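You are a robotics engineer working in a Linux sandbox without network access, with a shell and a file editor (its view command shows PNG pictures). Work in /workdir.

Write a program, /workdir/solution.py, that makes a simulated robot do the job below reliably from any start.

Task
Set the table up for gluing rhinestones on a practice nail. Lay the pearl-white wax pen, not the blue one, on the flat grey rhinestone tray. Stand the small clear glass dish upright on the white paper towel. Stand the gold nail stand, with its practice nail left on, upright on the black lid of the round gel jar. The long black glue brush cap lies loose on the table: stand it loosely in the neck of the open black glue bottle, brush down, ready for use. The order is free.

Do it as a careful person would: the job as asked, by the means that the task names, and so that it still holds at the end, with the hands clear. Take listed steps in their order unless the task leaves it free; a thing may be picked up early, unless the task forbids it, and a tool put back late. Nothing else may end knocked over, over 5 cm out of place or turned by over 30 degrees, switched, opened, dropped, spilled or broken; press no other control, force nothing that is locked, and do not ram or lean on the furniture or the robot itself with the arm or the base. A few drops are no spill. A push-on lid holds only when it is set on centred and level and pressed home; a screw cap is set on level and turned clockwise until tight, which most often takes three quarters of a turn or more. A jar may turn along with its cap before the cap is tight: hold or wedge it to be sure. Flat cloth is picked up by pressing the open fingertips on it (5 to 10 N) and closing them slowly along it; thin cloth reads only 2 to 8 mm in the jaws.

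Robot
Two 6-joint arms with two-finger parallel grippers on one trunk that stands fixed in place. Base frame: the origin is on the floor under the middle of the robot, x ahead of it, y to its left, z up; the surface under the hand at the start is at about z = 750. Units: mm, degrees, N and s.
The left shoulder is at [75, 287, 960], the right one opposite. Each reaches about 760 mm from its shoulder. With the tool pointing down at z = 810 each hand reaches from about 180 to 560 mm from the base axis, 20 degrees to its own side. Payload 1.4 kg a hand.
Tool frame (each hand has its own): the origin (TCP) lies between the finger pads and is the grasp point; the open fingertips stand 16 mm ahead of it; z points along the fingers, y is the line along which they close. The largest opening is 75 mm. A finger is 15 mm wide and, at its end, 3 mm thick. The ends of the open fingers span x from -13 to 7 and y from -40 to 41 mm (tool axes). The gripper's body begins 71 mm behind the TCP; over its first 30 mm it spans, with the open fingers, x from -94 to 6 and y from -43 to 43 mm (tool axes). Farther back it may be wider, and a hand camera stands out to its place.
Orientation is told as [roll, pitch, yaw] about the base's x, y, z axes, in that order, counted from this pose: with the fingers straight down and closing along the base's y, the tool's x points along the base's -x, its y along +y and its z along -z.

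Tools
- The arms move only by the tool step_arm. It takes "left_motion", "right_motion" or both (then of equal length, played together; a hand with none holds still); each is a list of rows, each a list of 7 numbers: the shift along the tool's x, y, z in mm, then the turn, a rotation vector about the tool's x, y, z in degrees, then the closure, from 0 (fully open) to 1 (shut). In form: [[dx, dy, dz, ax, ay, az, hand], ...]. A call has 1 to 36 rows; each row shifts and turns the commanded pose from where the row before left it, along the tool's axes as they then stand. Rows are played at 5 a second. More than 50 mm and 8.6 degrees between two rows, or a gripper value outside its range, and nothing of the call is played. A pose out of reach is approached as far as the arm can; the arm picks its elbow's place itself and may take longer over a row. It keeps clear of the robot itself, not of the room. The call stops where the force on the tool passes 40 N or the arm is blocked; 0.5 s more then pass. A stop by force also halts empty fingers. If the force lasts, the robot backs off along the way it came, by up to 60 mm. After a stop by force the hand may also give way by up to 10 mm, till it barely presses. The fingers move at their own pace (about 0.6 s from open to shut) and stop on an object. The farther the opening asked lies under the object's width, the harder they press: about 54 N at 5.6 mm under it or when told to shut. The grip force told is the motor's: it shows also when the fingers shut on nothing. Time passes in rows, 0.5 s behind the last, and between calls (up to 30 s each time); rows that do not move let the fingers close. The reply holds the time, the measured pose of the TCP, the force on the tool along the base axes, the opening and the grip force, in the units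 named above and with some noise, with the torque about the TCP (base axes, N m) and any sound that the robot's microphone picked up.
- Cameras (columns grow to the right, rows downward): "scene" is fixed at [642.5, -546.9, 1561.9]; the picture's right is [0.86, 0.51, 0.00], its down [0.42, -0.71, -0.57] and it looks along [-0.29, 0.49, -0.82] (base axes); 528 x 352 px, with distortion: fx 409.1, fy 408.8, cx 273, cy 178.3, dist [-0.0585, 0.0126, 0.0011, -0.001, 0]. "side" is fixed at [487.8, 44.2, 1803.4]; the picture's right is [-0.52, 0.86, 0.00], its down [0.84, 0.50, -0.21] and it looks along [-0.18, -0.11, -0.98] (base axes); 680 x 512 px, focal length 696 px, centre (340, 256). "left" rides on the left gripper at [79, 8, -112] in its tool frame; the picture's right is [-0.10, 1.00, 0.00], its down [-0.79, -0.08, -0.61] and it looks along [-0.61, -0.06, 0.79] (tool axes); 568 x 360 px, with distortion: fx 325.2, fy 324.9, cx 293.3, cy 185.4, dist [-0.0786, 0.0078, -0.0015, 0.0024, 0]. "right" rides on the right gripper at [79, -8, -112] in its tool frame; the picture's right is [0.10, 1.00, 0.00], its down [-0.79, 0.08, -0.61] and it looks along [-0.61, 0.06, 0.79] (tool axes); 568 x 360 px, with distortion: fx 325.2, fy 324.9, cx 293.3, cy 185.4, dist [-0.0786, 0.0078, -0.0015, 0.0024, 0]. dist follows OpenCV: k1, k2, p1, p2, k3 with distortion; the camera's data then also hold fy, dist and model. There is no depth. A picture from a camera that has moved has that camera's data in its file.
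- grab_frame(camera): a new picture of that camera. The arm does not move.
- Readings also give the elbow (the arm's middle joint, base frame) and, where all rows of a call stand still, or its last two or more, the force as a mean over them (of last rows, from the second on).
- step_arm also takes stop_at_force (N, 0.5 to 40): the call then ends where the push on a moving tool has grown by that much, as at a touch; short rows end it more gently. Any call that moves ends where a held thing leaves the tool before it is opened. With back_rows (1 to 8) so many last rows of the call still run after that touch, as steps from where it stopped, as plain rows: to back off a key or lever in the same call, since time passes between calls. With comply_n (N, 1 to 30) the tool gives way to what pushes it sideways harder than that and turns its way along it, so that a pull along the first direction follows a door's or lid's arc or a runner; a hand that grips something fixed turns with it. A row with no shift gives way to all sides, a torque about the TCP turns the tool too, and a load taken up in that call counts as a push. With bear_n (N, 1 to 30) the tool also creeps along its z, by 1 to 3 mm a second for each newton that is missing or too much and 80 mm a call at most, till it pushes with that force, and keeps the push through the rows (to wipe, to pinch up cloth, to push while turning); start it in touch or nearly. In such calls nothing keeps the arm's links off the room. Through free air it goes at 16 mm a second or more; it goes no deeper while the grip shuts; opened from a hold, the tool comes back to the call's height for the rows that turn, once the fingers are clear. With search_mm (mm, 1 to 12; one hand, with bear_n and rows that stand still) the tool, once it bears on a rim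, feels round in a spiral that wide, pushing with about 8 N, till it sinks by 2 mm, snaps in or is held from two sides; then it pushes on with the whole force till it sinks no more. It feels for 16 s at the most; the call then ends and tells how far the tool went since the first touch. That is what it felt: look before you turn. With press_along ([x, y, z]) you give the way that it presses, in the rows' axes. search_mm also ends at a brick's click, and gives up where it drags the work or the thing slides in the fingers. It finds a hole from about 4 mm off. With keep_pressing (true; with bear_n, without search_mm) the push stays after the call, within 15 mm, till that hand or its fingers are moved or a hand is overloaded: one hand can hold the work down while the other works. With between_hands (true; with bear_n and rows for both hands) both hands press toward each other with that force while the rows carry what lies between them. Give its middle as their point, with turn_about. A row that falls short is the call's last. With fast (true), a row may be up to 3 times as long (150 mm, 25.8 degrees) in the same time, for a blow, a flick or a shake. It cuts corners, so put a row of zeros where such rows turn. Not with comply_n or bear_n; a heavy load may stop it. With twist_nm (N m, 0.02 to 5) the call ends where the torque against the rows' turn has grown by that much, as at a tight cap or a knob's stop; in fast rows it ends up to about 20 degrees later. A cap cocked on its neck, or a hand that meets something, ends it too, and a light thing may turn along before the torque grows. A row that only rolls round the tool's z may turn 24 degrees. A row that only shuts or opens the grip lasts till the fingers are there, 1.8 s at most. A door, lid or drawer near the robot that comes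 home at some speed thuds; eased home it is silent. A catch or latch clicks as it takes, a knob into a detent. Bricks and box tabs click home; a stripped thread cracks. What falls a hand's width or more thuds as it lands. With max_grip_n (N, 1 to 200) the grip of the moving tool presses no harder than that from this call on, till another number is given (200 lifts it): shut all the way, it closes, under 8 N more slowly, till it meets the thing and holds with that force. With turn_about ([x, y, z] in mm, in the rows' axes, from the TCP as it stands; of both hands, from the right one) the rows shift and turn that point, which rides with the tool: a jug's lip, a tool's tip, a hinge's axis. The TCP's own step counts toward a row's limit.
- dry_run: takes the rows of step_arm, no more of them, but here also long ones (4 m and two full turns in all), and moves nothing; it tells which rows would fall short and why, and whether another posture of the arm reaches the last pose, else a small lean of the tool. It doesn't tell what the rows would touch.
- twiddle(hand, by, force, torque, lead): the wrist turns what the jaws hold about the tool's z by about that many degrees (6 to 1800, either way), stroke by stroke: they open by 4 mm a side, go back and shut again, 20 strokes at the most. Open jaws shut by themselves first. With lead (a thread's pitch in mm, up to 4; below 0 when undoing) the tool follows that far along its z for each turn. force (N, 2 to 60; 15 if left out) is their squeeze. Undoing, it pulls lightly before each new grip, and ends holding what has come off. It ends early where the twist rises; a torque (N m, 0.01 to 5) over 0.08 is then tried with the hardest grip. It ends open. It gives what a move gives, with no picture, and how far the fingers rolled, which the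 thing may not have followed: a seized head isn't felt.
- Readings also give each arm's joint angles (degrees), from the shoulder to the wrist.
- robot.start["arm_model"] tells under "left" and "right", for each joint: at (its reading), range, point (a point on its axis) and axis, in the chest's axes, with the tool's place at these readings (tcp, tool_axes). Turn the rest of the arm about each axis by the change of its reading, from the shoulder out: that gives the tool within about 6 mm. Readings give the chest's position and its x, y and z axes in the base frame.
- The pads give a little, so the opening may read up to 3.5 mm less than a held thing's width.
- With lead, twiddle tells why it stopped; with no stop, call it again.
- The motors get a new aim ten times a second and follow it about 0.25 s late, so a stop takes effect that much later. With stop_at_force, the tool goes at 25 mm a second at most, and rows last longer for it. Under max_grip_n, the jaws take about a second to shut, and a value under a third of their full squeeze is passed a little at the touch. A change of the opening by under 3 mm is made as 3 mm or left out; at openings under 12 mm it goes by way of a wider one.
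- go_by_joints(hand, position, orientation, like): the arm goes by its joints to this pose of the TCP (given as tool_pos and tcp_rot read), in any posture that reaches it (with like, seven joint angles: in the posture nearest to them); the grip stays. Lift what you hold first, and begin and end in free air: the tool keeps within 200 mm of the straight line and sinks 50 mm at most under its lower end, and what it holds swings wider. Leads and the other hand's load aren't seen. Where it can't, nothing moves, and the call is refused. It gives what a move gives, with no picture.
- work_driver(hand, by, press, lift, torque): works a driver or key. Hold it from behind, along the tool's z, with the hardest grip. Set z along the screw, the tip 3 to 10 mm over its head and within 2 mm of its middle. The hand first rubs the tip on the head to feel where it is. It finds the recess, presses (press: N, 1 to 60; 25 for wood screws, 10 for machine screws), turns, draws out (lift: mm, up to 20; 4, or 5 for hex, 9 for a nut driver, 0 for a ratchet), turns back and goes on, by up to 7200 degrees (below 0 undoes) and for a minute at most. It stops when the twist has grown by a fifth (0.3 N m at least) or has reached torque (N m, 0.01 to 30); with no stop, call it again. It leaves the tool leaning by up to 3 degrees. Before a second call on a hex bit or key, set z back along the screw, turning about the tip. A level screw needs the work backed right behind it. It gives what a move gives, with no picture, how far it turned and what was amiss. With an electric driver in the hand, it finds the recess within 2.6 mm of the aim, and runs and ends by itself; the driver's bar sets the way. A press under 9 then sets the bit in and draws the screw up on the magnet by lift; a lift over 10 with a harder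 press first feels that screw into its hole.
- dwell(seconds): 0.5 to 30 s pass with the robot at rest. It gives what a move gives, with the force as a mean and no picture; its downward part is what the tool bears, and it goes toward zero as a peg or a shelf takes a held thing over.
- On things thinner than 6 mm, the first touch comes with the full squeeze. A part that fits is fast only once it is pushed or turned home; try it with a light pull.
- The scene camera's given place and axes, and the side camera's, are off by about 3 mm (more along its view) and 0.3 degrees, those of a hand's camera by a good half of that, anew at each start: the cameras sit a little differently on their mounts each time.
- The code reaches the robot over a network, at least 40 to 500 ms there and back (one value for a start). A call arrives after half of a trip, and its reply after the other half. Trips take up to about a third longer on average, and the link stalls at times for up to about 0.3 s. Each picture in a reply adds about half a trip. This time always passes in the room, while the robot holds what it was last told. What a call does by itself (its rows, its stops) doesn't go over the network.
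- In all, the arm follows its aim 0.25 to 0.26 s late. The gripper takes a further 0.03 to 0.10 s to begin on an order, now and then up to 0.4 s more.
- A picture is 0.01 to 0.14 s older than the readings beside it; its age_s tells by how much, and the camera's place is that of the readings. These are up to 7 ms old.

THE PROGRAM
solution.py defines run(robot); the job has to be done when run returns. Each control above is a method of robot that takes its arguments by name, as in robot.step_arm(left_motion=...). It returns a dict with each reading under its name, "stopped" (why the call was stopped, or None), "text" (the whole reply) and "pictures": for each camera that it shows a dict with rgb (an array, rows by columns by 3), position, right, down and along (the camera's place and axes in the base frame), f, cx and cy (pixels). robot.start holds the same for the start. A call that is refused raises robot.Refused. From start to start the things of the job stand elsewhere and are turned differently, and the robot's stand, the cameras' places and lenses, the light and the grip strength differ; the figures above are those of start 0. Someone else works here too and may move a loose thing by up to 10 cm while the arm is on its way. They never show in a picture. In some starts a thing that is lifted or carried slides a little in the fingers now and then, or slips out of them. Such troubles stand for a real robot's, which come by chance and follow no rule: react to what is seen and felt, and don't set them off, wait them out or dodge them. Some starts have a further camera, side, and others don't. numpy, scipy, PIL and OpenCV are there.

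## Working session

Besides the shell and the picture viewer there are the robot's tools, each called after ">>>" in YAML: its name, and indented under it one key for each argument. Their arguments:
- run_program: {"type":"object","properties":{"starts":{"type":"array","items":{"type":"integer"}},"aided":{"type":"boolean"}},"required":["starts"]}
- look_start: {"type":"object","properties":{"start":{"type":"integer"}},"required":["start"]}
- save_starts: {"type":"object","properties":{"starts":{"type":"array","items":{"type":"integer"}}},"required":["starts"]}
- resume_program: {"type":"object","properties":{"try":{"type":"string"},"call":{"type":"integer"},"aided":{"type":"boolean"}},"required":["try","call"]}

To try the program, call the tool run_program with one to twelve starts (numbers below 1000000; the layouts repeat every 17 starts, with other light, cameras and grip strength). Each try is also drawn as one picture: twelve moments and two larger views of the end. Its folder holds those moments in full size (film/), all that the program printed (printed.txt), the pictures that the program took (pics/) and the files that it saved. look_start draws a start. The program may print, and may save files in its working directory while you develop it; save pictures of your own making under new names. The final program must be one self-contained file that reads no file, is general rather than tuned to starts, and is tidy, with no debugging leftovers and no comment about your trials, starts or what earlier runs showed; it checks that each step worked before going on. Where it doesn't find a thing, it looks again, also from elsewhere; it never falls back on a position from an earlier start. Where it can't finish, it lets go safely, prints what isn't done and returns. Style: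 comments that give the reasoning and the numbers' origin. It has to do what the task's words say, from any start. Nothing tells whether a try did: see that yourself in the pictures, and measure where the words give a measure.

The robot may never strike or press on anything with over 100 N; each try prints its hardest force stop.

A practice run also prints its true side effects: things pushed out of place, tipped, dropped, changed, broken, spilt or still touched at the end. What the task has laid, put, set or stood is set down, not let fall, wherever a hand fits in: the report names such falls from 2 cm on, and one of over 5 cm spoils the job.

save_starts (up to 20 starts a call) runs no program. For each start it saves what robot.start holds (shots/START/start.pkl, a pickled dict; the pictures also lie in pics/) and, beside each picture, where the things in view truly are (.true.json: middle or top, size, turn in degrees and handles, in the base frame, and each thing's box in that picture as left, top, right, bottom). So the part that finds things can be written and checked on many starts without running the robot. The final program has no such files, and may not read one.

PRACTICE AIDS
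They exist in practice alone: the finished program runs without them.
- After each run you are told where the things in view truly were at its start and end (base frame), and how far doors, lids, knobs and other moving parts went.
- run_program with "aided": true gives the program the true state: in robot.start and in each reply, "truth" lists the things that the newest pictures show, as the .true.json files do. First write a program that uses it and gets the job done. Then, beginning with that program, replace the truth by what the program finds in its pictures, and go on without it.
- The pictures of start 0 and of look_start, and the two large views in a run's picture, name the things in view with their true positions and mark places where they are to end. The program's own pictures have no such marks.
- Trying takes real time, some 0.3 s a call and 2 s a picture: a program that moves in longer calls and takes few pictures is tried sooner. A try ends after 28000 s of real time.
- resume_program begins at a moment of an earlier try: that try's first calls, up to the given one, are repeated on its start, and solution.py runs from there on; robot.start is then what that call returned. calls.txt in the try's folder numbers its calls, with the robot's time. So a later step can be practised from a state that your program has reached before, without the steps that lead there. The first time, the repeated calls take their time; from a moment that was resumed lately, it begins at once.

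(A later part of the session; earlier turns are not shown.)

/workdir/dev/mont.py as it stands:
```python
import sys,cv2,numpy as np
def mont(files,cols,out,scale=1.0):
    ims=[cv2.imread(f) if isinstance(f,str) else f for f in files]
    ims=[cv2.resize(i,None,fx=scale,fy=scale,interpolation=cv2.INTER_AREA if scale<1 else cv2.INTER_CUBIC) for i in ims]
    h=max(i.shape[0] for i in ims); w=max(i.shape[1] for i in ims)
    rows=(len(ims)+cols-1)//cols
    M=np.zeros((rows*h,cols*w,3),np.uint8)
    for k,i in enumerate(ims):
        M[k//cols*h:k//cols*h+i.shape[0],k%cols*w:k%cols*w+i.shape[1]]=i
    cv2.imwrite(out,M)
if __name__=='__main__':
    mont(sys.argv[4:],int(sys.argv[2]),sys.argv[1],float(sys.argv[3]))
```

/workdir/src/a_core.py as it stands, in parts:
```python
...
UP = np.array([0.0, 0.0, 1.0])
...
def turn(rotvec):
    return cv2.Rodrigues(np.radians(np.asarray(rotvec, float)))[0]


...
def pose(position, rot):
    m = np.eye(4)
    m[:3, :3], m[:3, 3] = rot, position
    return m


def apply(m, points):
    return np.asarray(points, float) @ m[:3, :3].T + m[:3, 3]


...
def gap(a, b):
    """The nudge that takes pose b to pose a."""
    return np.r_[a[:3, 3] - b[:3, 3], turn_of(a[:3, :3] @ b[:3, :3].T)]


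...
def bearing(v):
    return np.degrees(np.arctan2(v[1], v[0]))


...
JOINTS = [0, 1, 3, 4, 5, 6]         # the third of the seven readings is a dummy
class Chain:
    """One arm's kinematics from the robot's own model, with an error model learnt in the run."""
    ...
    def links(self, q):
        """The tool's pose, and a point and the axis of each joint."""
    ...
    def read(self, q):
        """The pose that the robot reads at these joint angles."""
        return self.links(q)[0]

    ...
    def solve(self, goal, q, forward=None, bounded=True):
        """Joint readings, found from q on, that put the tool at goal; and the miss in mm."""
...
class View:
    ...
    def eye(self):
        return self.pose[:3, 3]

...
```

View /workdir/v/a.png

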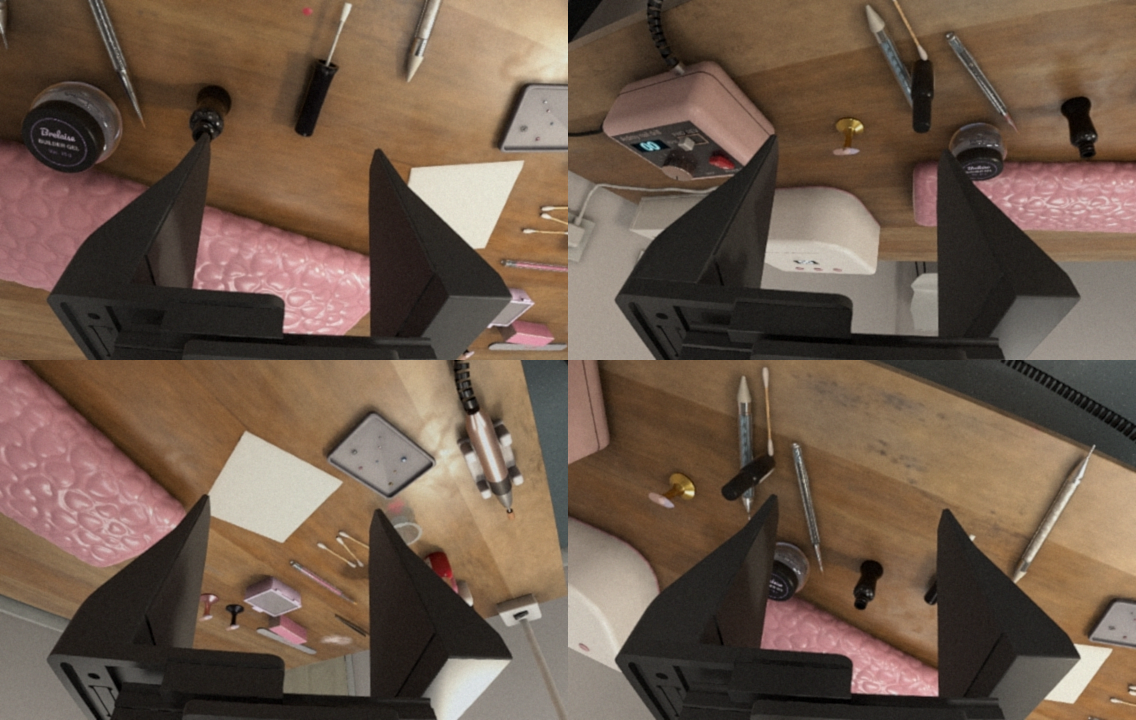

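```bash
cd /workdir/dev; cat > an9.py <<'E'
import sys,pickle
exec(open('t_ba.py').read().split("if __name__")[0])
run='runs/004_start11'
D=pickle.load(open(run+'/log.pkl','rb')); S=D['start']
ch=Chain(S,'right'); print(S['arm_model']['right']['range'])
for k,e in enumerate([e for e in D['log'] if e['kind']=='pic' and e['cam']=='right']):
    q=np.array(e['r']['right_joint angles'])[JOINTS]
    qc=ch.solve(pose(e['cp'],e['cR']),q,ch.read,False)[0]
    print(k,qc,q-qc,e['r']['right_ft_force'],e['r']['right_ft_torque'])
E
python an9.py
```

```text
[[-148.0, 173.0], [-88.0, 118.0], [0.0, 0.0], [2.0, 175.0], [-88.0, 88.0], [2.0, 178.0], [-118.0, 118.0]]
0 [ 28.99   8.13 110.84  40.57  91.14 -11.76] [ 0.21  0.07 -0.54  0.43  0.56  0.36] [1.5, 1.2, 1.5] [-0.02, -0.03, -0.04]
1 [ 26.65  18.36  88.92  56.27  86.35  25.99] [ 0.45 -0.36  0.28 -0.47  0.45 -0.29] [-3.9, -1.4, -1.2] [-0.06, -0.08, 0.01]
2 [ 23.83  58.92  35.31  78.88  86.62  13.05] [ 0.47 -0.42 -1.21 -3.08 -0.12  0.45] [-13.8, -5.0, -4.2] [0.27, -0.43, -0.03]
3 [ 10.10 -13.91 134.91  30.86 108.33  31.34] [ 0.30  0.61 -1.31  0.84 -0.23 -0.44] [2.6, 0.7, 1.8] [-0.02, 0.12, 0.04]
4 [28.18 48.65 57.99 80.60 84.63 -1.91] [-0.28 -0.55  1.01 -2.80  0.17  0.31] [-11.3, -5.6, -3.7] [0.2, -0.33, -0.05]
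5 [   7.44   18.47   94.55   50.95  107.49   70.54] [ 0.26  0.73 -0.35  0.05 -0.09 -0.84] [4.8, 1.1, 1.4] [0.04, 0.05, 0.05]
6 [ 20.71 -14.40 129.07  38.42  72.81 -16.72] [-0.01  0.00  0.03 -0.32  0.59  0.22] [1.0, 0.9, 1.2] [-0.1, 0.04, -0.13]
7 [ 28.87  23.41  83.52  54.17  72.65 -18.85] [-0.07 -1.21  1.58 -0.67 -0.05  0.05] [-6.7, -4.0, -1.6] [0.0, -0.04, -0.07]
8 [  34.76   41.05   57.67   75.05  102.98   94.68] [-0.26 -1.15  1.73 -1.25 -0.38 -0.58] [-5.5, -4.8, -2.1] [0.08, 0.01, 0.08]
9 [ 44.77  36.21  65.98  84.78  88.74  99.13] [-0.17  0.79 -0.48 -3.78  0.26 -0.43] [4.1, 3.8, -0.1] [0.31, -0.35, 0.08]
10 [ 20.33  26.62  78.08  82.74  90.44 -13.69] [ 0.07  0.18  0.82 -1.44 -0.24  0.09] [4.6, 2.1, 0.2] [0.09, -0.06, -0.06]
11 [  32.00   34.19   76.36   50.39  104.33    7.38] [-0.20 -0.59  0.44  0.31 -0.13 -0.38] [-1.1, -1.7, -0.1] [-0.01, 0.1, 0.07]
12 [  29.94   12.05  104.39   60.87   87.66   19.91] [ 0.26  0.35 -0.39  0.33  0.34 -0.21] [2.5, 2.4, 1.1] [-0.08, -0.04, 0.04]
13 [  36.94   45.32   52.51   68.67  113.57   79.22] [-0.24 -0.62  0.49 -0.27 -0.47 -0.52] [-8.5, -8.4, -2.5] [0.03, 0.0, 0.02]
14 [-5.45 26.48 89.84 58.95 91.48 25.96] [ 0.35 -0.08  0.16 -0.35  0.32  0.34] [-6.0, 0.4, -1.2] [-0.03, -0.01, 0.0]
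15 [-2.50 42.83 62.55 81.58 84.90 52.09] [-0.20 -0.33  0.35 -3.58  0.50 -0.49] [-11.1, -0.8, -3.9] [-0.05, -0.46, 0.03]
16 [  18.69    4.14  118.94   50.08   89.45   87.54] [ 0.11  0.56 -1.44  0.82 -0.35 -0.04] [4.1, 1.3, 2.6] [0.03, 0.08, -0.02]
17 [ 36.03  40.48  70.24  64.13  86.30  20.69] [-0.33 -0.68  0.66 -0.73  0.10  0.01] [-3.9, -4.1, -1.5] [0.01, -0.04, -0.06]
18 [40.22 62.41 16.88 80.69 87.07 -5.49] [-0.02 -3.21  3.82 -8.79  0.13  0.29] [1.7, -0.1, -0.6] [0.41, -0.54, 0.01]
19 [  31.21   18.67  100.92   56.67  103.27   21.53] [-0.01  1.53  0.18  0.43 -0.27 -0.63] [6.3, 4.5, -0.2] [0.0, 0.07, 0.03]
20 [ 41.77  36.30  74.15  46.57  68.56 -24.58] [-0.17 -0.80  0.85 -0.47  0.24  0.28] [-4.8, -4.1, -1.6] [-0.02, -0.08, -0.03]
21 [  24.70   33.09   67.98   62.28  108.42   50.50] [ 0.20 -0.49  0.52 -0.78 -0.52 -0.80] [-4.0, -1.5, -0.5] [0.07, -0.04, 0.06]
```

```bash
cd /workdir/dev; cat > an10.py <<'E'
import sys,pickle
exec(open('t_ba.py').read().split("if __name__")[0])
for s,h in ((11,'right'),(1,'right'),(6,'right')):
    run=f'runs/004_start{s}'
    S=pickle.load(open(run+'/log.pkl','rb'))['start']
    B=pickle.load(open(run+'/ba.pkl','rb'))
    ch=Chain(S,h); V=[b for b in B if b[0]==h]
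    print(s,h)
    for v in V:
        m,P,A=ch.links(v[1]); t=v[2]@np.linalg.inv(v[3])
        g=gap(t,m); az=bearing(m[:3,3]-P[0]); Rz=turn([0,0,az])
        qt=ch.solve(t,v[1],ch.read,False)[0]
        print(v[1].round(0),'pos',g[:3],'rot(arm frame)',Rz.T@g[3:],'dq',qt-v[1])
E
python an10.py
```

```text
11 right
[ 27.00   9.00  90.00  80.00  89.00  27.00] pos [ 0.39 -5.34  2.48] rot(arm frame) [ 0.77  6.69 -0.20] dq [-0.99  5.76 -6.23  7.21 -0.14 -0.80]
[ 29.00   8.00 110.00  41.00  92.00 -11.00] pos [-1.71 -8.45 -6.98] rot(arm frame) [ 0.30  7.28 -0.30] dq [-1.38  5.49 -5.84  7.60 -0.79 -0.88]
[ 27.00  18.00  89.00  56.00  87.00  26.00] pos [-2.55 -5.17 -5.60] rot(arm frame) [ 0.83  7.03  0.01] dq [-0.64  5.80 -7.13  8.44 -0.41 -0.57]
[ 10.00 -13.00 134.00  32.00 108.00  31.00] pos [-2.57  4.77 -5.14] rot(arm frame) [ 0.12  7.78  0.14] dq [ 0.52  6.73 -6.36  7.58 -0.75  0.78]
[28.00 48.00 58.00 78.00 85.00 -1.00] pos [-2.89 -8.77  3.09] rot(arm frame) [ 0.33  7.22 -0.23] dq [ -0.83   8.05 -13.25  12.48   0.04  -0.60]
[   8.00   19.00   94.00   51.00  107.00   70.00] pos [ -3.89   6.37 -10.45] rot(arm frame) [ 0.56  7.21  0.14] dq [ 0.66  6.31 -7.53  8.61 -0.66  0.70]
[  34.00   40.00   60.00   74.00  103.00   94.00] pos [  0.66 -10.58  -5.75] rot(arm frame) [ 0.29  6.89 -0.16] dq [ -1.19   7.95 -12.92  11.64  -0.19  -1.04]
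[ 20.00  27.00  79.00  81.00  90.00 -14.00] pos [ 0.02 -0.82  6.23] rot(arm frame) [ 0.21  7.04  0.01] dq [-0.28  6.94 -9.64  9.73 -0.37 -0.37]
[  32.00   34.00   77.00   51.00  104.00    7.00] pos [-1.04 -8.66 -6.73] rot(arm frame) [ 0.08  7.15 -0.15] dq [-1.09  6.26 -9.32 10.01 -0.80 -0.77]
[  30.00   12.00  104.00   61.00   88.00   20.00] pos [ 0.37 -6.23  1.55] rot(arm frame) [ 0.70  6.93  0.01] dq [-1.03  5.78 -6.45  7.68 -0.13 -1.04]
[  37.00   45.00   53.00   68.00  113.00   79.00] pos [  1.17 -11.44  -8.70] rot(arm frame) [ 0.04  6.96 -0.15] dq [ -1.29   9.13 -15.49  12.86  -0.52  -1.15]
[-5.00 26.00 90.00 59.00 92.00 26.00] pos [-2.95 12.41 -1.88] rot(arm frame) [ 0.80  7.16 -0.00] dq [ 1.49  6.19 -8.01  9.04 -0.57  1.51]
[-3.00 43.00 63.00 78.00 85.00 51.00] pos [-2.77  8.34 -0.45] rot(arm frame) [ 1.29  6.96 -0.06] dq [  0.85   8.07 -12.48  11.39  -0.62   0.84]
[  19.00    5.00  118.00   51.00   89.00   87.00] pos [ 0.50 -1.91 -4.45] rot(arm frame) [ 1.44  6.70 -0.21] dq [-0.59  6.16 -6.25  6.95 -0.41 -0.35]
[ 36.00  40.00  71.00  63.00  86.00  21.00] pos [  1.63 -10.91   0.52] rot(arm frame) [ 0.53  6.84 -0.30] dq [ -1.28   6.62 -10.63  10.93  -0.07  -0.97]
[  31.00   20.00  101.00   57.00  103.00   21.00] pos [ 9.84 -0.27 15.75] rot(arm frame) [ 0.05  6.30  0.07] dq [ -1.00   6.65 -12.05  11.44  -0.40  -1.11]
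[  25.00   33.00   68.00   62.00  108.00   50.00] pos [-2.71 -3.03 -8.35] rot(arm frame) [ 0.29  7.08  0.15] dq [ -0.43   7.31 -10.84  10.46  -0.68  -0.45]
1 right
[ 41.00  12.00  88.00  81.00  90.00  41.00] pos [ 0.92 -3.19  0.09] rot(arm frame) [ 0.43  2.81  1.21] dq [-0.46  2.47 -2.62  2.99 -0.12 -1.68]
[  45.00   16.00   97.00   69.00  115.00   90.00] pos [-0.23 -2.48 -1.62] rot(arm frame) [ 0.17  3.67  0.78] dq [-0.48  2.76 -3.06  3.34 -0.39 -1.42]
[ 38.00  19.00  97.00  52.00  97.00  14.00] pos [-0.14 -3.71 -1.02] rot(arm frame) [-0.06  3.18  1.53] dq [-0.39  2.32 -2.92  3.55 -0.35 -1.90]
[ 25.00  17.00  90.00  65.00  92.00  19.00] pos [-1.25 -1.04 -0.09] rot(arm frame) [ 0.37  2.88  1.44] dq [-0.11  2.45 -3.03  3.43 -0.46 -1.51]
[  27.00    7.00  118.00   35.00   94.00   19.00] pos [-0.89 -3.06 -2.77] rot(arm frame) [ 0.09  2.99  1.40] dq [-0.52  2.22 -2.34  2.99 -0.68 -1.80]
[  4.00  15.00 108.00  66.00  88.00  -4.00] pos [ 3.15  4.69  4.37] rot(arm frame) [ 1.20  2.09  1.12] dq [ 0.48  2.40 -3.41  3.16 -1.04 -0.85]
[ -6.00  -8.00 123.00  43.00  88.00   6.00] pos [-2.21  7.15 -2.48] rot(arm frame) [ 0.69  2.50  1.76] dq [ 0.97  1.82 -1.45  2.18 -0.86 -0.51]
[ 14.00  21.00  87.00  80.00  98.00  26.00] pos [ 0.92  2.60  3.88] rot(arm frame) [ 1.09  2.43  0.87] dq [ 0.04  2.51 -3.66  3.43 -0.97 -1.01]
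[-0.00 28.00 89.00 65.00 98.00 26.00] pos [-0.41  6.72  3.26] rot(arm frame) [ 1.26  2.64  1.31] dq [ 0.60  2.21 -3.56  3.86 -1.27 -0.79]
[ 26.00  35.00  79.00  49.00  82.00 -34.00] pos [ 1.15 -4.37 -2.22] rot(arm frame) [-0.02  2.65  1.25] dq [-0.59  2.60 -4.06  4.38 -0.45 -1.80]
[ 34.00  34.00  78.00  66.00  84.00 -35.00] pos [ 3.37 -3.65 -0.62] rot(arm frame) [ 0.39  2.65  1.14] dq [-0.74  2.99 -4.34  4.19 -0.44 -1.89]
[   4.00   15.00  112.00   53.00   83.00    7.00] pos [ 0.37  3.92  3.08] rot(arm frame) [ 1.04  2.26  1.36] dq [ 0.47  2.21 -3.07  3.33 -0.80 -0.92]
[ 17.00  13.00 111.00  52.00  78.00  -9.00] pos [ 1.27 -1.33  1.64] rot(arm frame) [ 0.69  2.25  1.09] dq [-0.40  2.33 -2.99  3.29 -0.52 -1.50]
[  30.00   21.00  101.00   50.00   89.00    3.00] pos [ 1.01 -3.89  0.14] rot(arm frame) [ 0.36  2.82  1.32] dq [-0.66  2.34 -3.18  3.70 -0.54 -1.92]
[ 36.00  14.00 112.00  14.00  87.00 -18.00] pos [ 2.53 -6.25 -8.98] rot(arm frame) [-0.81  3.06  1.33] dq [-0.93  2.24 -2.20  3.15 -0.76 -2.28]
[ 12.00  32.00  70.00  76.00  89.00 -48.00] pos [ 0.54  2.91  0.45] rot(arm frame) [ 0.74  2.53  1.31] dq [ 0.08  2.94 -4.61  4.17 -0.97 -1.21]
[ 41.00  55.00  32.00  72.00  93.00 -19.00] pos [ 0.62 -7.75 -6.82] rot(arm frame) [-0.35  3.27  1.58] dq [ -0.69   6.48 -11.53   8.23  -0.59  -2.21]
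[ 40.00  38.00  62.00  81.00  99.00 -14.00] pos [ 2.05 -1.75 -0.34] rot(arm frame) [ 0.23  2.99  1.36] dq [-0.38  3.39 -5.04  4.35 -0.43 -1.78]
[-7.00 20.00 95.00 55.00 83.00  1.00] pos [-1.79  5.86  0.62] rot(arm frame) [ 1.00  2.37  1.43] dq [ 0.54  1.83 -2.51  3.19 -0.99 -0.75]
[  37.00   10.00  111.00   33.00  105.00   39.00] pos [-1.26 -4.10 -5.64] rot(arm frame) [-0.42  3.51  1.51] dq [-0.45  2.19 -2.22  3.06 -0.55 -1.96]
[ 25.00  24.00  98.00  50.00  89.00  66.00] pos [-2.23 -0.15 -0.72] rot(arm frame) [ 0.50  2.91  1.51] dq [ 0.04  2.42 -3.46  4.01 -0.34 -1.44]
[  8.00  25.00  93.00  53.00  93.00 -36.00] pos [-0.55  4.38 -0.43] rot(arm frame) [ 0.65  2.74  1.52] dq [ 0.32  2.25 -3.27  3.65 -1.04 -1.08]
[  37.00   14.00  111.00   41.00   91.00   11.00] pos [ 1.24 -5.14 -1.95] rot(arm frame) [ 0.05  2.99  1.42] dq [-0.79  2.30 -2.62  3.28 -0.47 -2.16]
6 right
[ 32.00  17.00  81.00  82.00  90.00  31.00] pos [-1.65  1.52  0.84] rot(arm frame) [ 2.43 -1.10 -2.58] dq [-1.12 -1.30  1.62 -1.25 -2.50  1.48]
[  45.00   42.00   64.00   45.00  115.00   50.00] pos [-3.26 -2.78 -3.33] rot(arm frame) [ 2.90 -0.79 -0.54] dq [-0.84 -1.92  3.87 -2.44 -2.63  1.23]
[ 45.00  54.00  38.00  84.00  96.00  63.00] pos [-1.27 -2.23 -1.07] rot(arm frame) [ 2.50 -0.65 -2.22] dq [-1.00 -2.76  5.58 -3.21 -2.41  1.44]
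[ 29.00  51.00  46.00  84.00  78.00 -23.00] pos [-2.41 -1.91  0.72] rot(arm frame) [ 2.66 -0.64 -2.37] dq [-1.21 -2.48  4.47 -2.77 -2.68  1.20]
[  31.00    9.00  108.00   48.00   97.00   43.00] pos [-1.68 -0.12  1.77] rot(arm frame) [ 2.98 -1.06 -1.64] dq [-1.41 -1.25  1.32 -0.91 -2.86  1.01]
[ 26.00  39.00  62.00  70.00  94.00  44.00] pos [-1.04  0.34  1.63] rot(arm frame) [ 2.75 -0.99 -1.84] dq [-0.99 -1.43  2.26 -1.62 -2.63  1.28]
[   6.00   12.00  110.00   54.00   90.00   72.00] pos [ 4.49  0.04  4.57] rot(arm frame) [ 2.88 -1.54 -2.15] dq [-1.68 -0.54  0.16 -0.75 -3.03  0.65]
[ 34.00  36.00  70.00  59.00  70.00 -33.00] pos [-3.26 -6.67  1.77] rot(arm frame) [ 2.89 -0.22 -1.79] dq [-1.58 -2.00  3.25 -1.58 -2.76  0.99]
[ 25.00  33.00  83.00  69.00  94.00 -34.00] pos [-2.60 -0.16 -1.77] rot(arm frame) [ 2.93 -0.91 -2.68] dq [-1.34 -1.33  1.90 -1.69 -2.92  1.15]
[  3.00  28.00  80.00  68.00  88.00  24.00] pos [ 2.31  0.94  3.45] rot(arm frame) [ 3.15 -1.27 -2.13] dq [-1.37 -0.77  0.66 -0.97 -3.16  1.02]
[  38.00   21.00   93.00   72.00  120.00   95.00] pos [-0.04  1.24 -3.22] rot(arm frame) [ 2.64 -1.30 -2.81] dq [-1.07 -0.60  1.07 -1.25 -2.60  1.74]
[  22.00    6.00  102.00   66.00  106.00   66.00] pos [ 0.43  2.60  0.40] rot(arm frame) [ 2.94 -1.41 -2.05] dq [-1.23 -0.95  0.97 -1.18 -2.83  1.14]
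[   9.00    6.00  110.00   37.00   96.00   23.00] pos [-0.63  1.63  3.05] rot(arm frame) [ 3.49 -1.31 -0.59] dq [-1.42 -1.25  1.10 -1.07 -3.49  0.86]
[  30.00   37.00   79.00   33.00  100.00   15.00] pos [-3.12 -3.24 -0.37] rot(arm frame) [ 3.26 -0.82 -0.59] dq [-1.25 -1.70  2.98 -2.02 -3.11  1.11]
[ -1.00  20.00 101.00  61.00 105.00  57.00] pos [ 5.78  2.25  1.04] rot(arm frame) [ 3.22 -1.70 -2.49] dq [-1.35 -0.39  0.08 -1.16 -3.22  1.12]
[ 46.00  34.00  70.00  81.00  95.00  91.00] pos [ 0.91 -0.66 -0.38] rot(arm frame) [ 2.08 -0.92 -2.80] dq [-1.10 -1.15  2.14 -1.63 -2.26  1.54]
[   9.00   30.00   80.00   62.00  109.00   56.00] pos [ 2.35  2.17  1.77] rot(arm frame) [ 3.38 -1.54 -1.87] dq [-1.12 -0.88  0.83 -1.22 -3.17  1.32]
[ 27.00  33.00  76.00  54.00  98.00   9.00] pos [-2.62 -2.09 -0.16] rot(arm frame) [ 3.15 -0.92 -1.60] dq [-1.29 -1.68  2.61 -1.78 -2.88  1.25]
[ 11.00  10.00 104.00  59.00  80.00 -16.00] pos [-0.47  0.61  2.64] rot(arm frame) [ 3.09 -0.99 -1.97] dq [-1.68 -1.03  0.81 -0.70 -3.09  0.70]
[  17.00   14.00  102.00   60.00   92.00   13.00] pos [ 0.14  0.63  1.68] rot(arm frame) [ 3.06 -1.20 -2.38] dq [-1.67 -1.08  1.00 -1.01 -3.03  0.96]
[  27.00   25.00   80.00   66.00  117.00   86.00] pos [ 0.24  0.12 -0.78] rot(arm frame) [ 3.12 -1.31 -1.92] dq [-1.17 -1.03  1.47 -1.40 -2.85  1.36]
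[  39.00   15.00  100.00   46.00   93.00   25.00] pos [-3.35 -2.47  0.58] rot(arm frame) [ 2.84 -0.75 -1.50] dq [-1.28 -1.51  2.03 -1.14 -2.64  1.13]
[ 35.00  43.00  53.00  75.00  83.00  60.00] pos [-0.75 -1.42  3.12] rot(arm frame) [ 2.55 -0.65 -1.83] dq [-1.00 -1.60  2.69 -1.58 -2.46  1.23]
```

```bash
cd /workdir/dev; cat > an11.py <<'E'
import sys,pickle
exec(open('../src/a_core.py').read())
from scipy.optimize import least_squares
np.set_printoptions(precision=2,suppress=True,linewidth=250,sign=' ',floatmode='fixed')
for s in (11,1,6):
    run=f'runs/004_start{s}'
    S=pickle.load(open(run+'/log.pkl','rb'))['start']
    B=pickle.load(open(run+'/ba.pkl','rb'))
    for h in ('right','left'):
        ch=Chain(S,h); V=[b for b in B if b[0]==h]
        if s==11 and h=='right': V=[v for k,v in enumerate(V) if k not in(3,15)]
        TRUE=[v[2]@np.linalg.inv(v[3]) for v in V]; READ=[ch.read(v[1]) for v in V]
        QT=[ch.solve(t,v[1],ch.read,False)[0] for t,v in zip(TRUE,V)]
        def torques(q):
            m,P,A=ch.links(q)
            com=apply(m,[-44,0,-110]); 
            return np.einsum('ij,ij->i',np.cross(com-P,-UP),A)/100
        TT=[torques(q) for q in QT]
        def model(x,q,tt,kind):
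            dq=x[:6].copy()
            if 'g' in kind: dq=dq+x[12:18]*(q-ch.home)/100
            if 't' in kind: dq=dq+x[18:24]*tt
            m=ch.read(q+dq)@pose(x[9:12],turn(x[26:29]))
            base=ch.points[0]; lean=turn([x[24],x[25],0]) if 'b' in kind else np.eye(3)
            return pose(base-lean@base+x[6:9],lean)@m
        for kind in ('Fb','Fgb','Ftb','Ib','Igb','Itb','Ig','Itgb'):
            def res(x): 
                if 'F' in kind: r=np.array([gap(t,model(x,v[1],tt,kind)) for t,v,tt in zip(TRUE,V,TT)])
                else: r=np.array([gap(m,model(x,q,tt,kind)) for m,q,tt in zip(READ,QT,TT)])
                return np.r_[(r/[.5,.5,.5,.1,.1,.1]).ravel(),x/np.r_[[5]*6,[25]*3,[2]*3,[1]*6,[1]*6,[1,1],[.3]*3]]
            o=least_squares(res,np.zeros(29),loss='soft_l1'); r=res(o.x)[:6*len(V)].reshape(-1,6)*[.5,.5,.5,.1,.1,.1]
            print(s,h,kind.ljust(5),round(o.cost,1),r.std(0), *(('off',o.x[:6],'sh',o.x[6:12],'t',o.x[18:24],'b',o.x[24:26]) if kind in('Itb',) else ()))
E
python an11.py
```

```text
11 right Fb    82.5 [ 0.96  1.51  0.75  0.13  0.17  0.13]
11 right Fgb   57.6 [ 0.81  1.15  0.68  0.10  0.08  0.12]
11 right Ftb   67.3 [ 0.96  1.41  0.59  0.12  0.07  0.13]
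11 right Ib    87.4 [ 0.93  1.59  0.80  0.14  0.17  0.15]
11 right Igb   59.4 [ 0.84  1.19  0.70  0.10  0.08  0.12]
11 right Itb   72.1 [ 0.97  1.50  0.65  0.10  0.08  0.14] off [ 0.04 -0.74 -0.05 -8.10 -0.36 -0.09] sh [-26.76  -7.69  10.33  -0.57  -1.39   1.63] t [ 0.00 -0.09  0.39 -0.92 -1.86  0.00] b [-0.88  0.87]
11 right Ig    86.2 [ 0.88  1.16  1.21  0.21  0.15  0.13]
11 right Itgb  56.3 [ 0.78  1.19  0.59  0.10  0.07  0.13]
11 left Fb    67.7 [ 0.32  0.54  0.44  0.15  0.17  0.13]
11 left Fgb   38.7 [ 0.32  0.47  0.30  0.07  0.10  0.10]
11 left Ftb   39.7 [ 0.30  0.44  0.32  0.08  0.07  0.12]
11 left Ib    69.1 [ 0.32  0.53  0.50  0.15  0.17  0.13]
11 left Igb   39.8 [ 0.31  0.46  0.33  0.08  0.10  0.10]
11 left Itb   40.6 [ 0.29  0.44  0.36  0.09  0.08  0.12] off [-0.32 -0.39 -0.72  1.76  0.20  1.72] sh [ 3.02 -8.62 -0.30 -1.83 -0.04  0.88] t [-0.00 -0.13  0.09 -0.61 -1.06  0.01] b [-0.01  1.30]
11 left Ig    127.7 [ 0.42  0.51  1.18  0.40  0.12  0.10]
11 left Itgb  34.7 [ 0.27  0.45  0.32  0.08  0.07  0.10]
1 right Fb    89.9 [ 0.64  0.84  0.64  0.14  0.17  0.14]
1 right Fgb   51.6 [ 0.52  0.71  0.27  0.06  0.08  0.12]
1 right Ftb   59.2 [ 0.60  0.75  0.39  0.06  0.08  0.13]
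1 right Ib    94.6 [ 0.64  0.88  0.61  0.14  0.17  0.15]
1 right Igb   53.4 [ 0.54  0.75  0.27  0.06  0.08  0.12]
1 right Itb   62.5 [ 0.60  0.77  0.38  0.07  0.08  0.14] off [ 0.24 -0.12 -0.71 -3.40  1.23  1.47] sh [-14.69  -4.52   8.77  -0.63   0.31   4.48] t [-0.00 -0.20  0.34 -0.90 -1.64 -0.00] b [-0.05  1.42]
1 right Ig    128.2 [ 0.62  0.93  0.68  0.35  0.11  0.15]
1 right Itgb  51.6 [ 0.52  0.74  0.29  0.06  0.08  0.12]
1 left Fb    90.6 [ 0.67  1.06  0.40  0.15  0.14  0.14]
1 left Fgb   58.0 [ 0.50  0.89  0.35  0.08  0.07  0.13]
1 left Ftb   62.2 [ 0.60  0.98  0.28  0.07  0.06  0.15]
1 left Ib    91.6 [ 0.67  1.07  0.42  0.14  0.14  0.14]
1 left Igb   59.0 [ 0.52  0.91  0.35  0.08  0.07  0.13]
1 left Itb   63.4 [ 0.61  0.99  0.29  0.07  0.06  0.15] off [ 0.09  0.09 -1.51 -0.29 -0.75 -1.70] sh [-3.61 -1.77  1.53 -1.77  0.85  1.44] t [-0.00 -0.17  0.28 -0.87 -0.91  0.00] b [-0.15  1.33]
1 left Ig    120.6 [ 0.66  1.09  1.12  0.26  0.10  0.14]
1 left Itgb  56.2 [ 0.53  0.92  0.31  0.07  0.06  0.13]
6 right Fb    77.3 [ 0.52  0.93  0.50  0.11  0.11  0.14]
6 right Fgb   41.1 [ 0.29  0.64  0.25  0.06  0.07  0.12]
6 right Ftb   53.0 [ 0.45  0.74  0.29  0.06  0.07  0.14]
6 right Ib    78.1 [ 0.56  0.91  0.50  0.11  0.11  0.14]
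6 right Igb   42.4 [ 0.31  0.65  0.26  0.07  0.07  0.12]
6 right Itb   53.7 [ 0.46  0.73  0.30  0.06  0.07  0.14] off [ 0.62  0.42 -1.11  0.32  3.54 -1.94] sh [-2.65  8.13  7.38 -0.45 -1.28  3.93] t [ 0.00 -0.19  0.36 -0.81 -0.66 -0.00] b [ 0.24  1.24]
6 right Ig    113.6 [ 0.34  0.76  0.96  0.28  0.14  0.15]
6 right Itgb  39.9 [ 0.29  0.64  0.25  0.05  0.06  0.13]
6 left Fb    81.2 [ 0.61  0.94  0.42  0.12  0.12  0.15]
6 left Fgb   54.6 [ 0.51  0.83  0.30  0.08  0.08  0.13]
6 left Ftb   61.7 [ 0.54  0.84  0.32  0.08  0.07  0.15]
6 left Ib    82.7 [ 0.62  0.94  0.44  0.12  0.13  0.15]
6 left Igb   55.4 [ 0.52  0.84  0.31  0.08  0.08  0.13]
6 left Itb   62.4 [ 0.54  0.83  0.32  0.08  0.07  0.15] off [ 0.88 -0.01 -0.39 -0.36  2.06  1.66] sh [-2.36  3.33  3.05  2.15 -1.48 -0.31] t [-0.00 -0.14  0.11 -0.64 -0.92 -0.00] b [-0.07  0.97]
6 left Ig    119.5 [ 0.54  0.87  1.16  0.27  0.09  0.14]
6 left Itgb  53.2 [ 0.52  0.82  0.28  0.07  0.07  0.13]
```

```bash
cd /workdir; python - <<'E'
import pickle,sys,numpy as np
sys.path.insert(0,'dev')
from mont import mont
D=pickle.load(open('runs/003_start6/log.pkl','rb'))
P=[e for e in D['log'] if e['kind']=='pic']
for k,e in enumerate(P): print(k,e['cam'],e['tag'],np.round(e['pic']['position']))
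mont([P[k]['pic']['rgb'][...,::-1] for k in (0,1,2,3,5,7,8,13,15)],3,'v/a.png')
for s in range(17):
    d=pickle.load(open(f'shots/{s}/start.pkl','rb')); print(s,d['left_tool_pos'],d['right_tool_pos'],d['left_tcp_rot'],list(d['pictures']))
mont([f'shots/{s}/pics/000_scene.png' for s in (0,3,5,8,11,14)],3,'v/b.png')
E
```

```text
0 right stand [ 346. -289.  950.]
1 right stand [ 346. -290.  907.]
2 right stand [ 308. -201.  831.]
3 right stand [ 395. -142.  844.]
4 right jar [ 391. -155.  953.]
5 right cap [312.   9. 975.]
6 right cap [304.  11. 913.]
7 right cap [386. -61. 916.]
8 right bottle [321. -68. 954.]
9 right bottle [236. -66. 862.]
10 right bottle [245. -66. 806.]
11 right pen [245.  16. 969.]
12 right pen [246.  17. 909.]
13 left tray [303. 178. 920.]
14 left dish [358. 287. 980.]
15 left dish [359. 287. 926.]
16 scene  [ 901. -371. 1422.]
17 side  [ 534.  215. 2094.]
0 [258.7, 89.2, 998.3] [296.9, -152.1, 998.3] [0.1, -0.3, 0.0] ['scene', 'right', 'left', 'side']
1 [301.3, 140.5, 1021.1] [260.5, -84.6, 998.7] [-0.5, 0.0, -0.3] ['scene', 'right', 'left', 'side']
2 [310.1, 124.5, 998.7] [312.3, -114.0, 998.7] [0.3, -0.4, -0.1] ['scene', 'right', 'left', 'side']
3 [310.3, 125.9, 998.7] [259.1, -85.9, 998.0] [0.0, -0.5, -0.2] ['scene', 'right', 'left', 'side']
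4 [261.2, 73.3, 999.2] [327.4, -221.3, 998.8] [-0.6, 0.3, -0.2] ['scene', 'right', 'left', 'side']
5 [323.8, 227.1, 998.2] [268.9, -51.0, 998.9] [0.1, -0.3, 0.1] ['scene', 'right', 'left', 'side']
6 [296.0, 151.3, 998.2] [311.8, -118.8, 998.3] [0.3, -0.1, 0.0] ['scene', 'right', 'left', 'side']
7 [301.8, 140.5, 998.9] [263.2, -74.0, 998.1] [-0.4, -0.1, -0.1] ['scene', 'right', 'left', 'side']
8 [263.6, 73.4, 998.9] [293.0, -157.7, 998.2] [0.0, -0.4, -0.1] ['scene', 'right', 'left', 'side']
9 [323.6, 227.6, 998.5] [259.0, -87.1, 1019.3] [0.1, -0.3, 0.1] ['scene', 'right', 'left', 'side']
10 [303.5, 135.3, 998.1] [305.7, -133.8, 998.4] [-0.3, 0.2, -0.2] ['scene', 'right', 'left', 'side']
11 [313.0, 116.7, 998.9] [296.3, -152.9, 998.7] [0.3, -0.4, -0.2] ['scene', 'right', 'left', 'side']
12 [247.5, 112.5, 1032.3] [256.2, -92.4, 998.8] [-0.7, 0.1, -0.2] ['scene', 'right', 'left', 'side']
13 [252.8, 100.2, 1030.9] [310.5, -123.1, 998.9] [-0.5, 0.1, -0.2] ['scene', 'right', 'left', 'side']
14 [307.5, 124.3, 997.5] [304.0, -136.5, 998.5] [0.5, 0.7, -0.2] ['scene', 'right', 'left', 'side']
15 [302.7, 142.2, 998.5] [267.3, -58.5, 998.5] [0.2, -0.4, -0.2] ['scene', 'right', 'left', 'side']
16 [306.3, 127.7, 998.8] [304.3, -133.6, 998.3] [-0.3, 0.3, -0.2] ['scene', 'right', 'left', 'side']
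```

View /workdir/v/a.png

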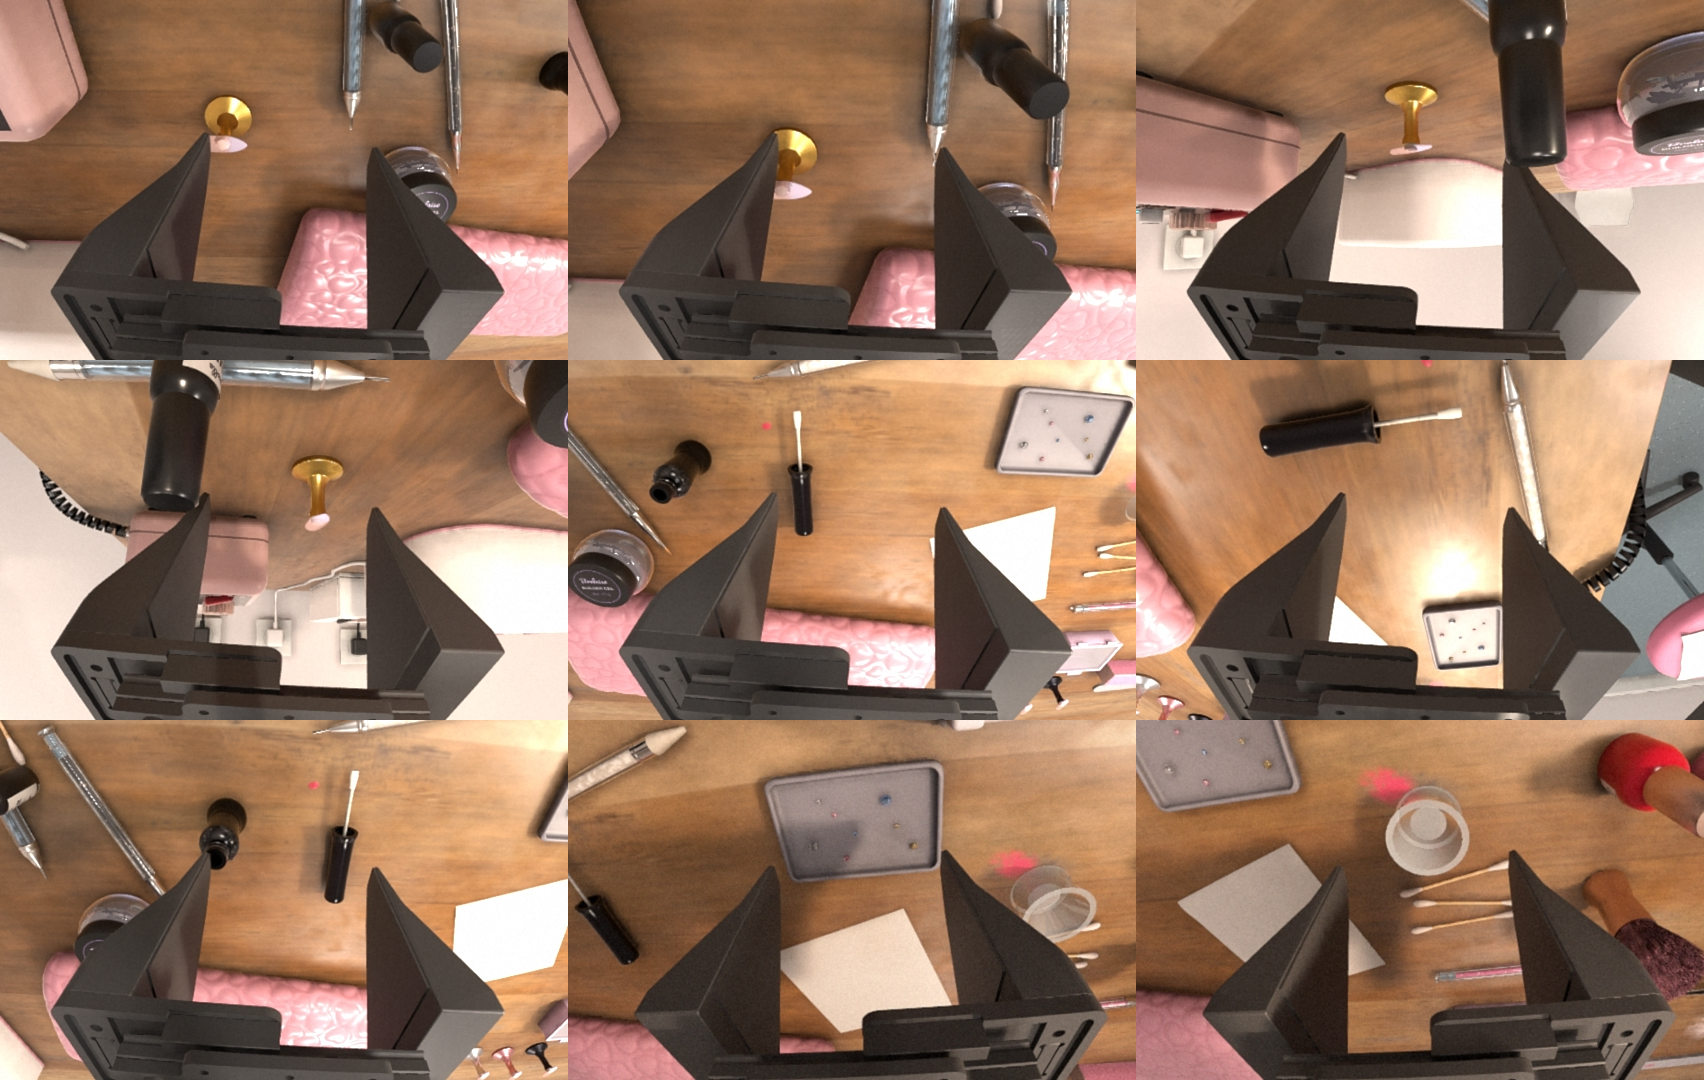

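View /workdir/v/b.png

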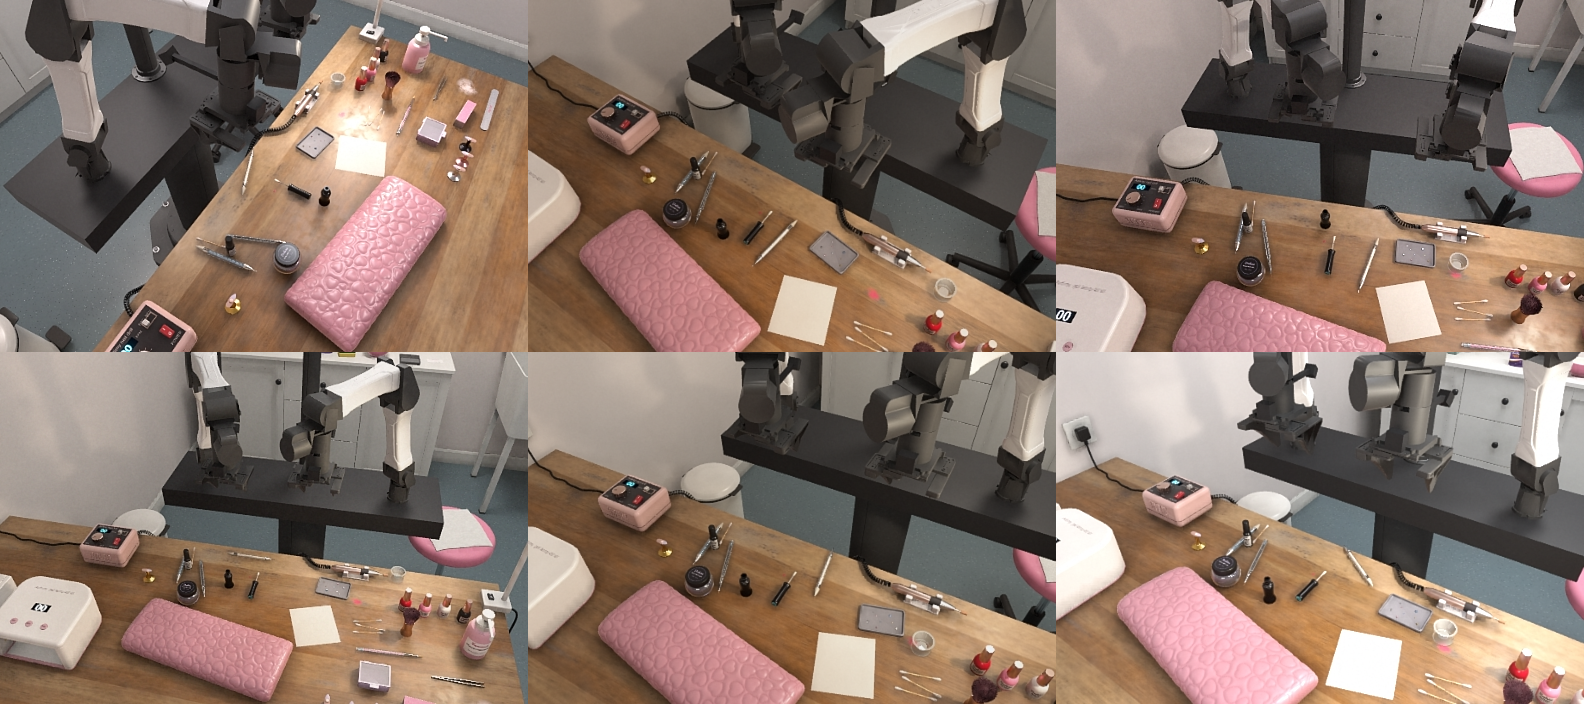

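```bash
cd /workdir; cat dev/p3.py; cut -c1-200 runs/005_start6/printed.txt | head -70
```

```text
B=np.array([0.17,0.65,0.5,0.4,0.33,0.3])
def run(robot):
    np.set_printoptions(precision=2,suppress=True,linewidth=190)
    st={'r':robot.start}
    L,R=Arm(robot,'left',st),Arm(robot,'right',st)
    rng=np.random.default_rng(0)
    try:
        L.go([380,300,920],ori(0,65)); R.go([380,-250,920],ori(0,65))
        for a in (L,R):
            for g in (0,0.3,0.6,0.8,1):
                a.grip=g; a.play([[0,0,0,0,0,0,g]]*3); a.look(tag='w'); print(g,st['r'][a.hand+'_width'])
            a.grip=0
        L.go([300,330,950],ori(0,0))
        a=R
        a.go([420,-100,870],ori(20,20))
        def qm(): return a.kin.ik(*a.pose(),a.q())[0]
        for mode in ('play','dither'):
          for t in range(6):
            p=np.array([420,-100,870])+rng.uniform(-1,1,3)*(20 if t<3 else 3); o=ori(20,20)
            qt=a.kin.ik(p,o,a.q())[0]; out=[]
            if mode=='play':
                qc=a.kin.ik(a.cp,a.cR,a.q())[0]
                for it in range(5):
                    e=qt-qm()
                    if it==0: qc=qt+B*np.sign(e)
                    else:
                        lag=qc-qm()
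                        qc=np.where(abs(e)<0.04,qc,np.where(lag*np.sign(e)>0.7*B,qc+e,qt+B*np.sign(e)*0.8))
                    a.go(*a.kin.fk(qc),step=10); out.append(a.pose()[0]-p)
                    if it==0: print('   e',e,'->',qt-qm())
            else:
                bias=np.zeros(6)
                for it in range(3):
                    rows=a.rows(*a.kin.fk(qt+bias),step=10)
                    for k in (1.3,-1.2,1.1,-1,0.9,-0.7,0): rows+=a.rows(*a.kin.fk(qt+bias+k*B),step=40)
                    a.play(rows); out.append(a.pose()[0]-p); bias+=qt-qm()
            st['r']=robot.dwell(seconds=2); out.append(a.pose()[0]-p)
            print(mode,*[np.round(x,1) for x in out])
    finally: savelog(robot)
0 74.9
0.3 53.0
0.6 30.0
0.8 14.8
1 0.0
0 74.9
0.3 53.0
0.6 30.0
0.8 14.8
1 0.0
   e [-1.26  2.34  1.55 -3.6  -0.79 -1.45] -> [-0.02  0.06 -0.59  0.45  0.17 -0.11]
play [-1.7 -0.1 -2. ] [-1.2 -1.3 -1.7] [-0.2  0.2  1.5] [ 0.4 -0.6  0.1] [-2.1  0.2 -1.4] [-2.2  0.2 -1.4]
   e [ 4.42 -4.77 -1.78  6.52  1.56  4.25] -> [-0.08 -0.11 -0.14  0.01 -0.15 -0.28]
play [-0.9 -0.1 -1.4] [ 0.2 -0.3  0.8] [1.8 0.9 1.1] [-1.6  0.3 -2. ] [-1.7 -1.4 -0.9] [-1.5 -1.3 -0.7]
   e [-2.19  4.8  -3.58 -1.8  -0.88 -2.2 ] -> [-0.1   0.23 -0.68  0.55 -0.02  0.  ]
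play [-1.4  0.  -1.3] [2.5 1.5 1.2] [-0.8 -0.1 -1. ] [-0.3 -0.5 -0.5] [0.6 0.8 0.7] [0.6 0.8 0.7]
   e [-0.79 -0.59  2.14 -1.28 -0.22 -1.01] -> [-0.04  0.06 -0.11  0.18  0.17 -0.03]
play [-0.2  0.8 -0. ] [-0.2 -1.1 -0.4] [ 0.8  0.1 -0.1] [0.6 0.9 0.1] [-0.9  0.4 -0.3] [-1.   0.3 -0.4]
   e [-0.61 -0.92  0.25  0.45 -0.11 -0.68] -> [-0.14 -0.12 -0.33  0.14 -0.    0.13]
play [-1.7  0.1 -2.3] [-1.9 -0.8 -1.2] [2.1 0.1 2.3] [-2.2 -1.5 -1.6] [-1.9 -0.7 -1.1] [-1.8 -0.6 -1. ]
   e [ 0.73 -0.11  0.24 -0.45 -0.04  0.85] -> [-0.17  0.06 -0.4   0.34  0.04 -0.16]
play [-1.4  0.9 -1.2] [-1.5 -1.4 -1.2] [0.8 1.  0.6] [-1.  -0.6 -1.3] [-2.2 -0.5 -1.1] [-2.  -0.4 -1. ]
dither [0.  0.7 0.1] [-1.3 -0.5 -0.8] [1.4 0.8 0.6] [1.3 0.8 0.6]
dither [-0.8 -0.9 -1.3] [0.1 0.7 1. ] [-1.  -0.3 -0.8] [-1.1 -0.1 -0.7]
dither [-0.2  1.3  0.2] [-1.4 -1.  -0.8] [ 1.1 -0.   0. ] [ 1.1 -0.   0.1]
dither [-1.2 -0.9 -0.1] [-0.9 -0.5 -2.1] [ 1.3 -0.   0.3] [1.1 0.1 0.1]
dither [-1.1 -0.5 -1.9] [ 0.4 -0.   0.4] [ 0.3  0.7 -0. ] [0.3 0.8 0.1]
dither [-0.3  0.1 -1.7] [-1.5 -0.9 -0.4] [ 0.5 -0.3  1.2] [ 0.4 -0.1  1.2]
```

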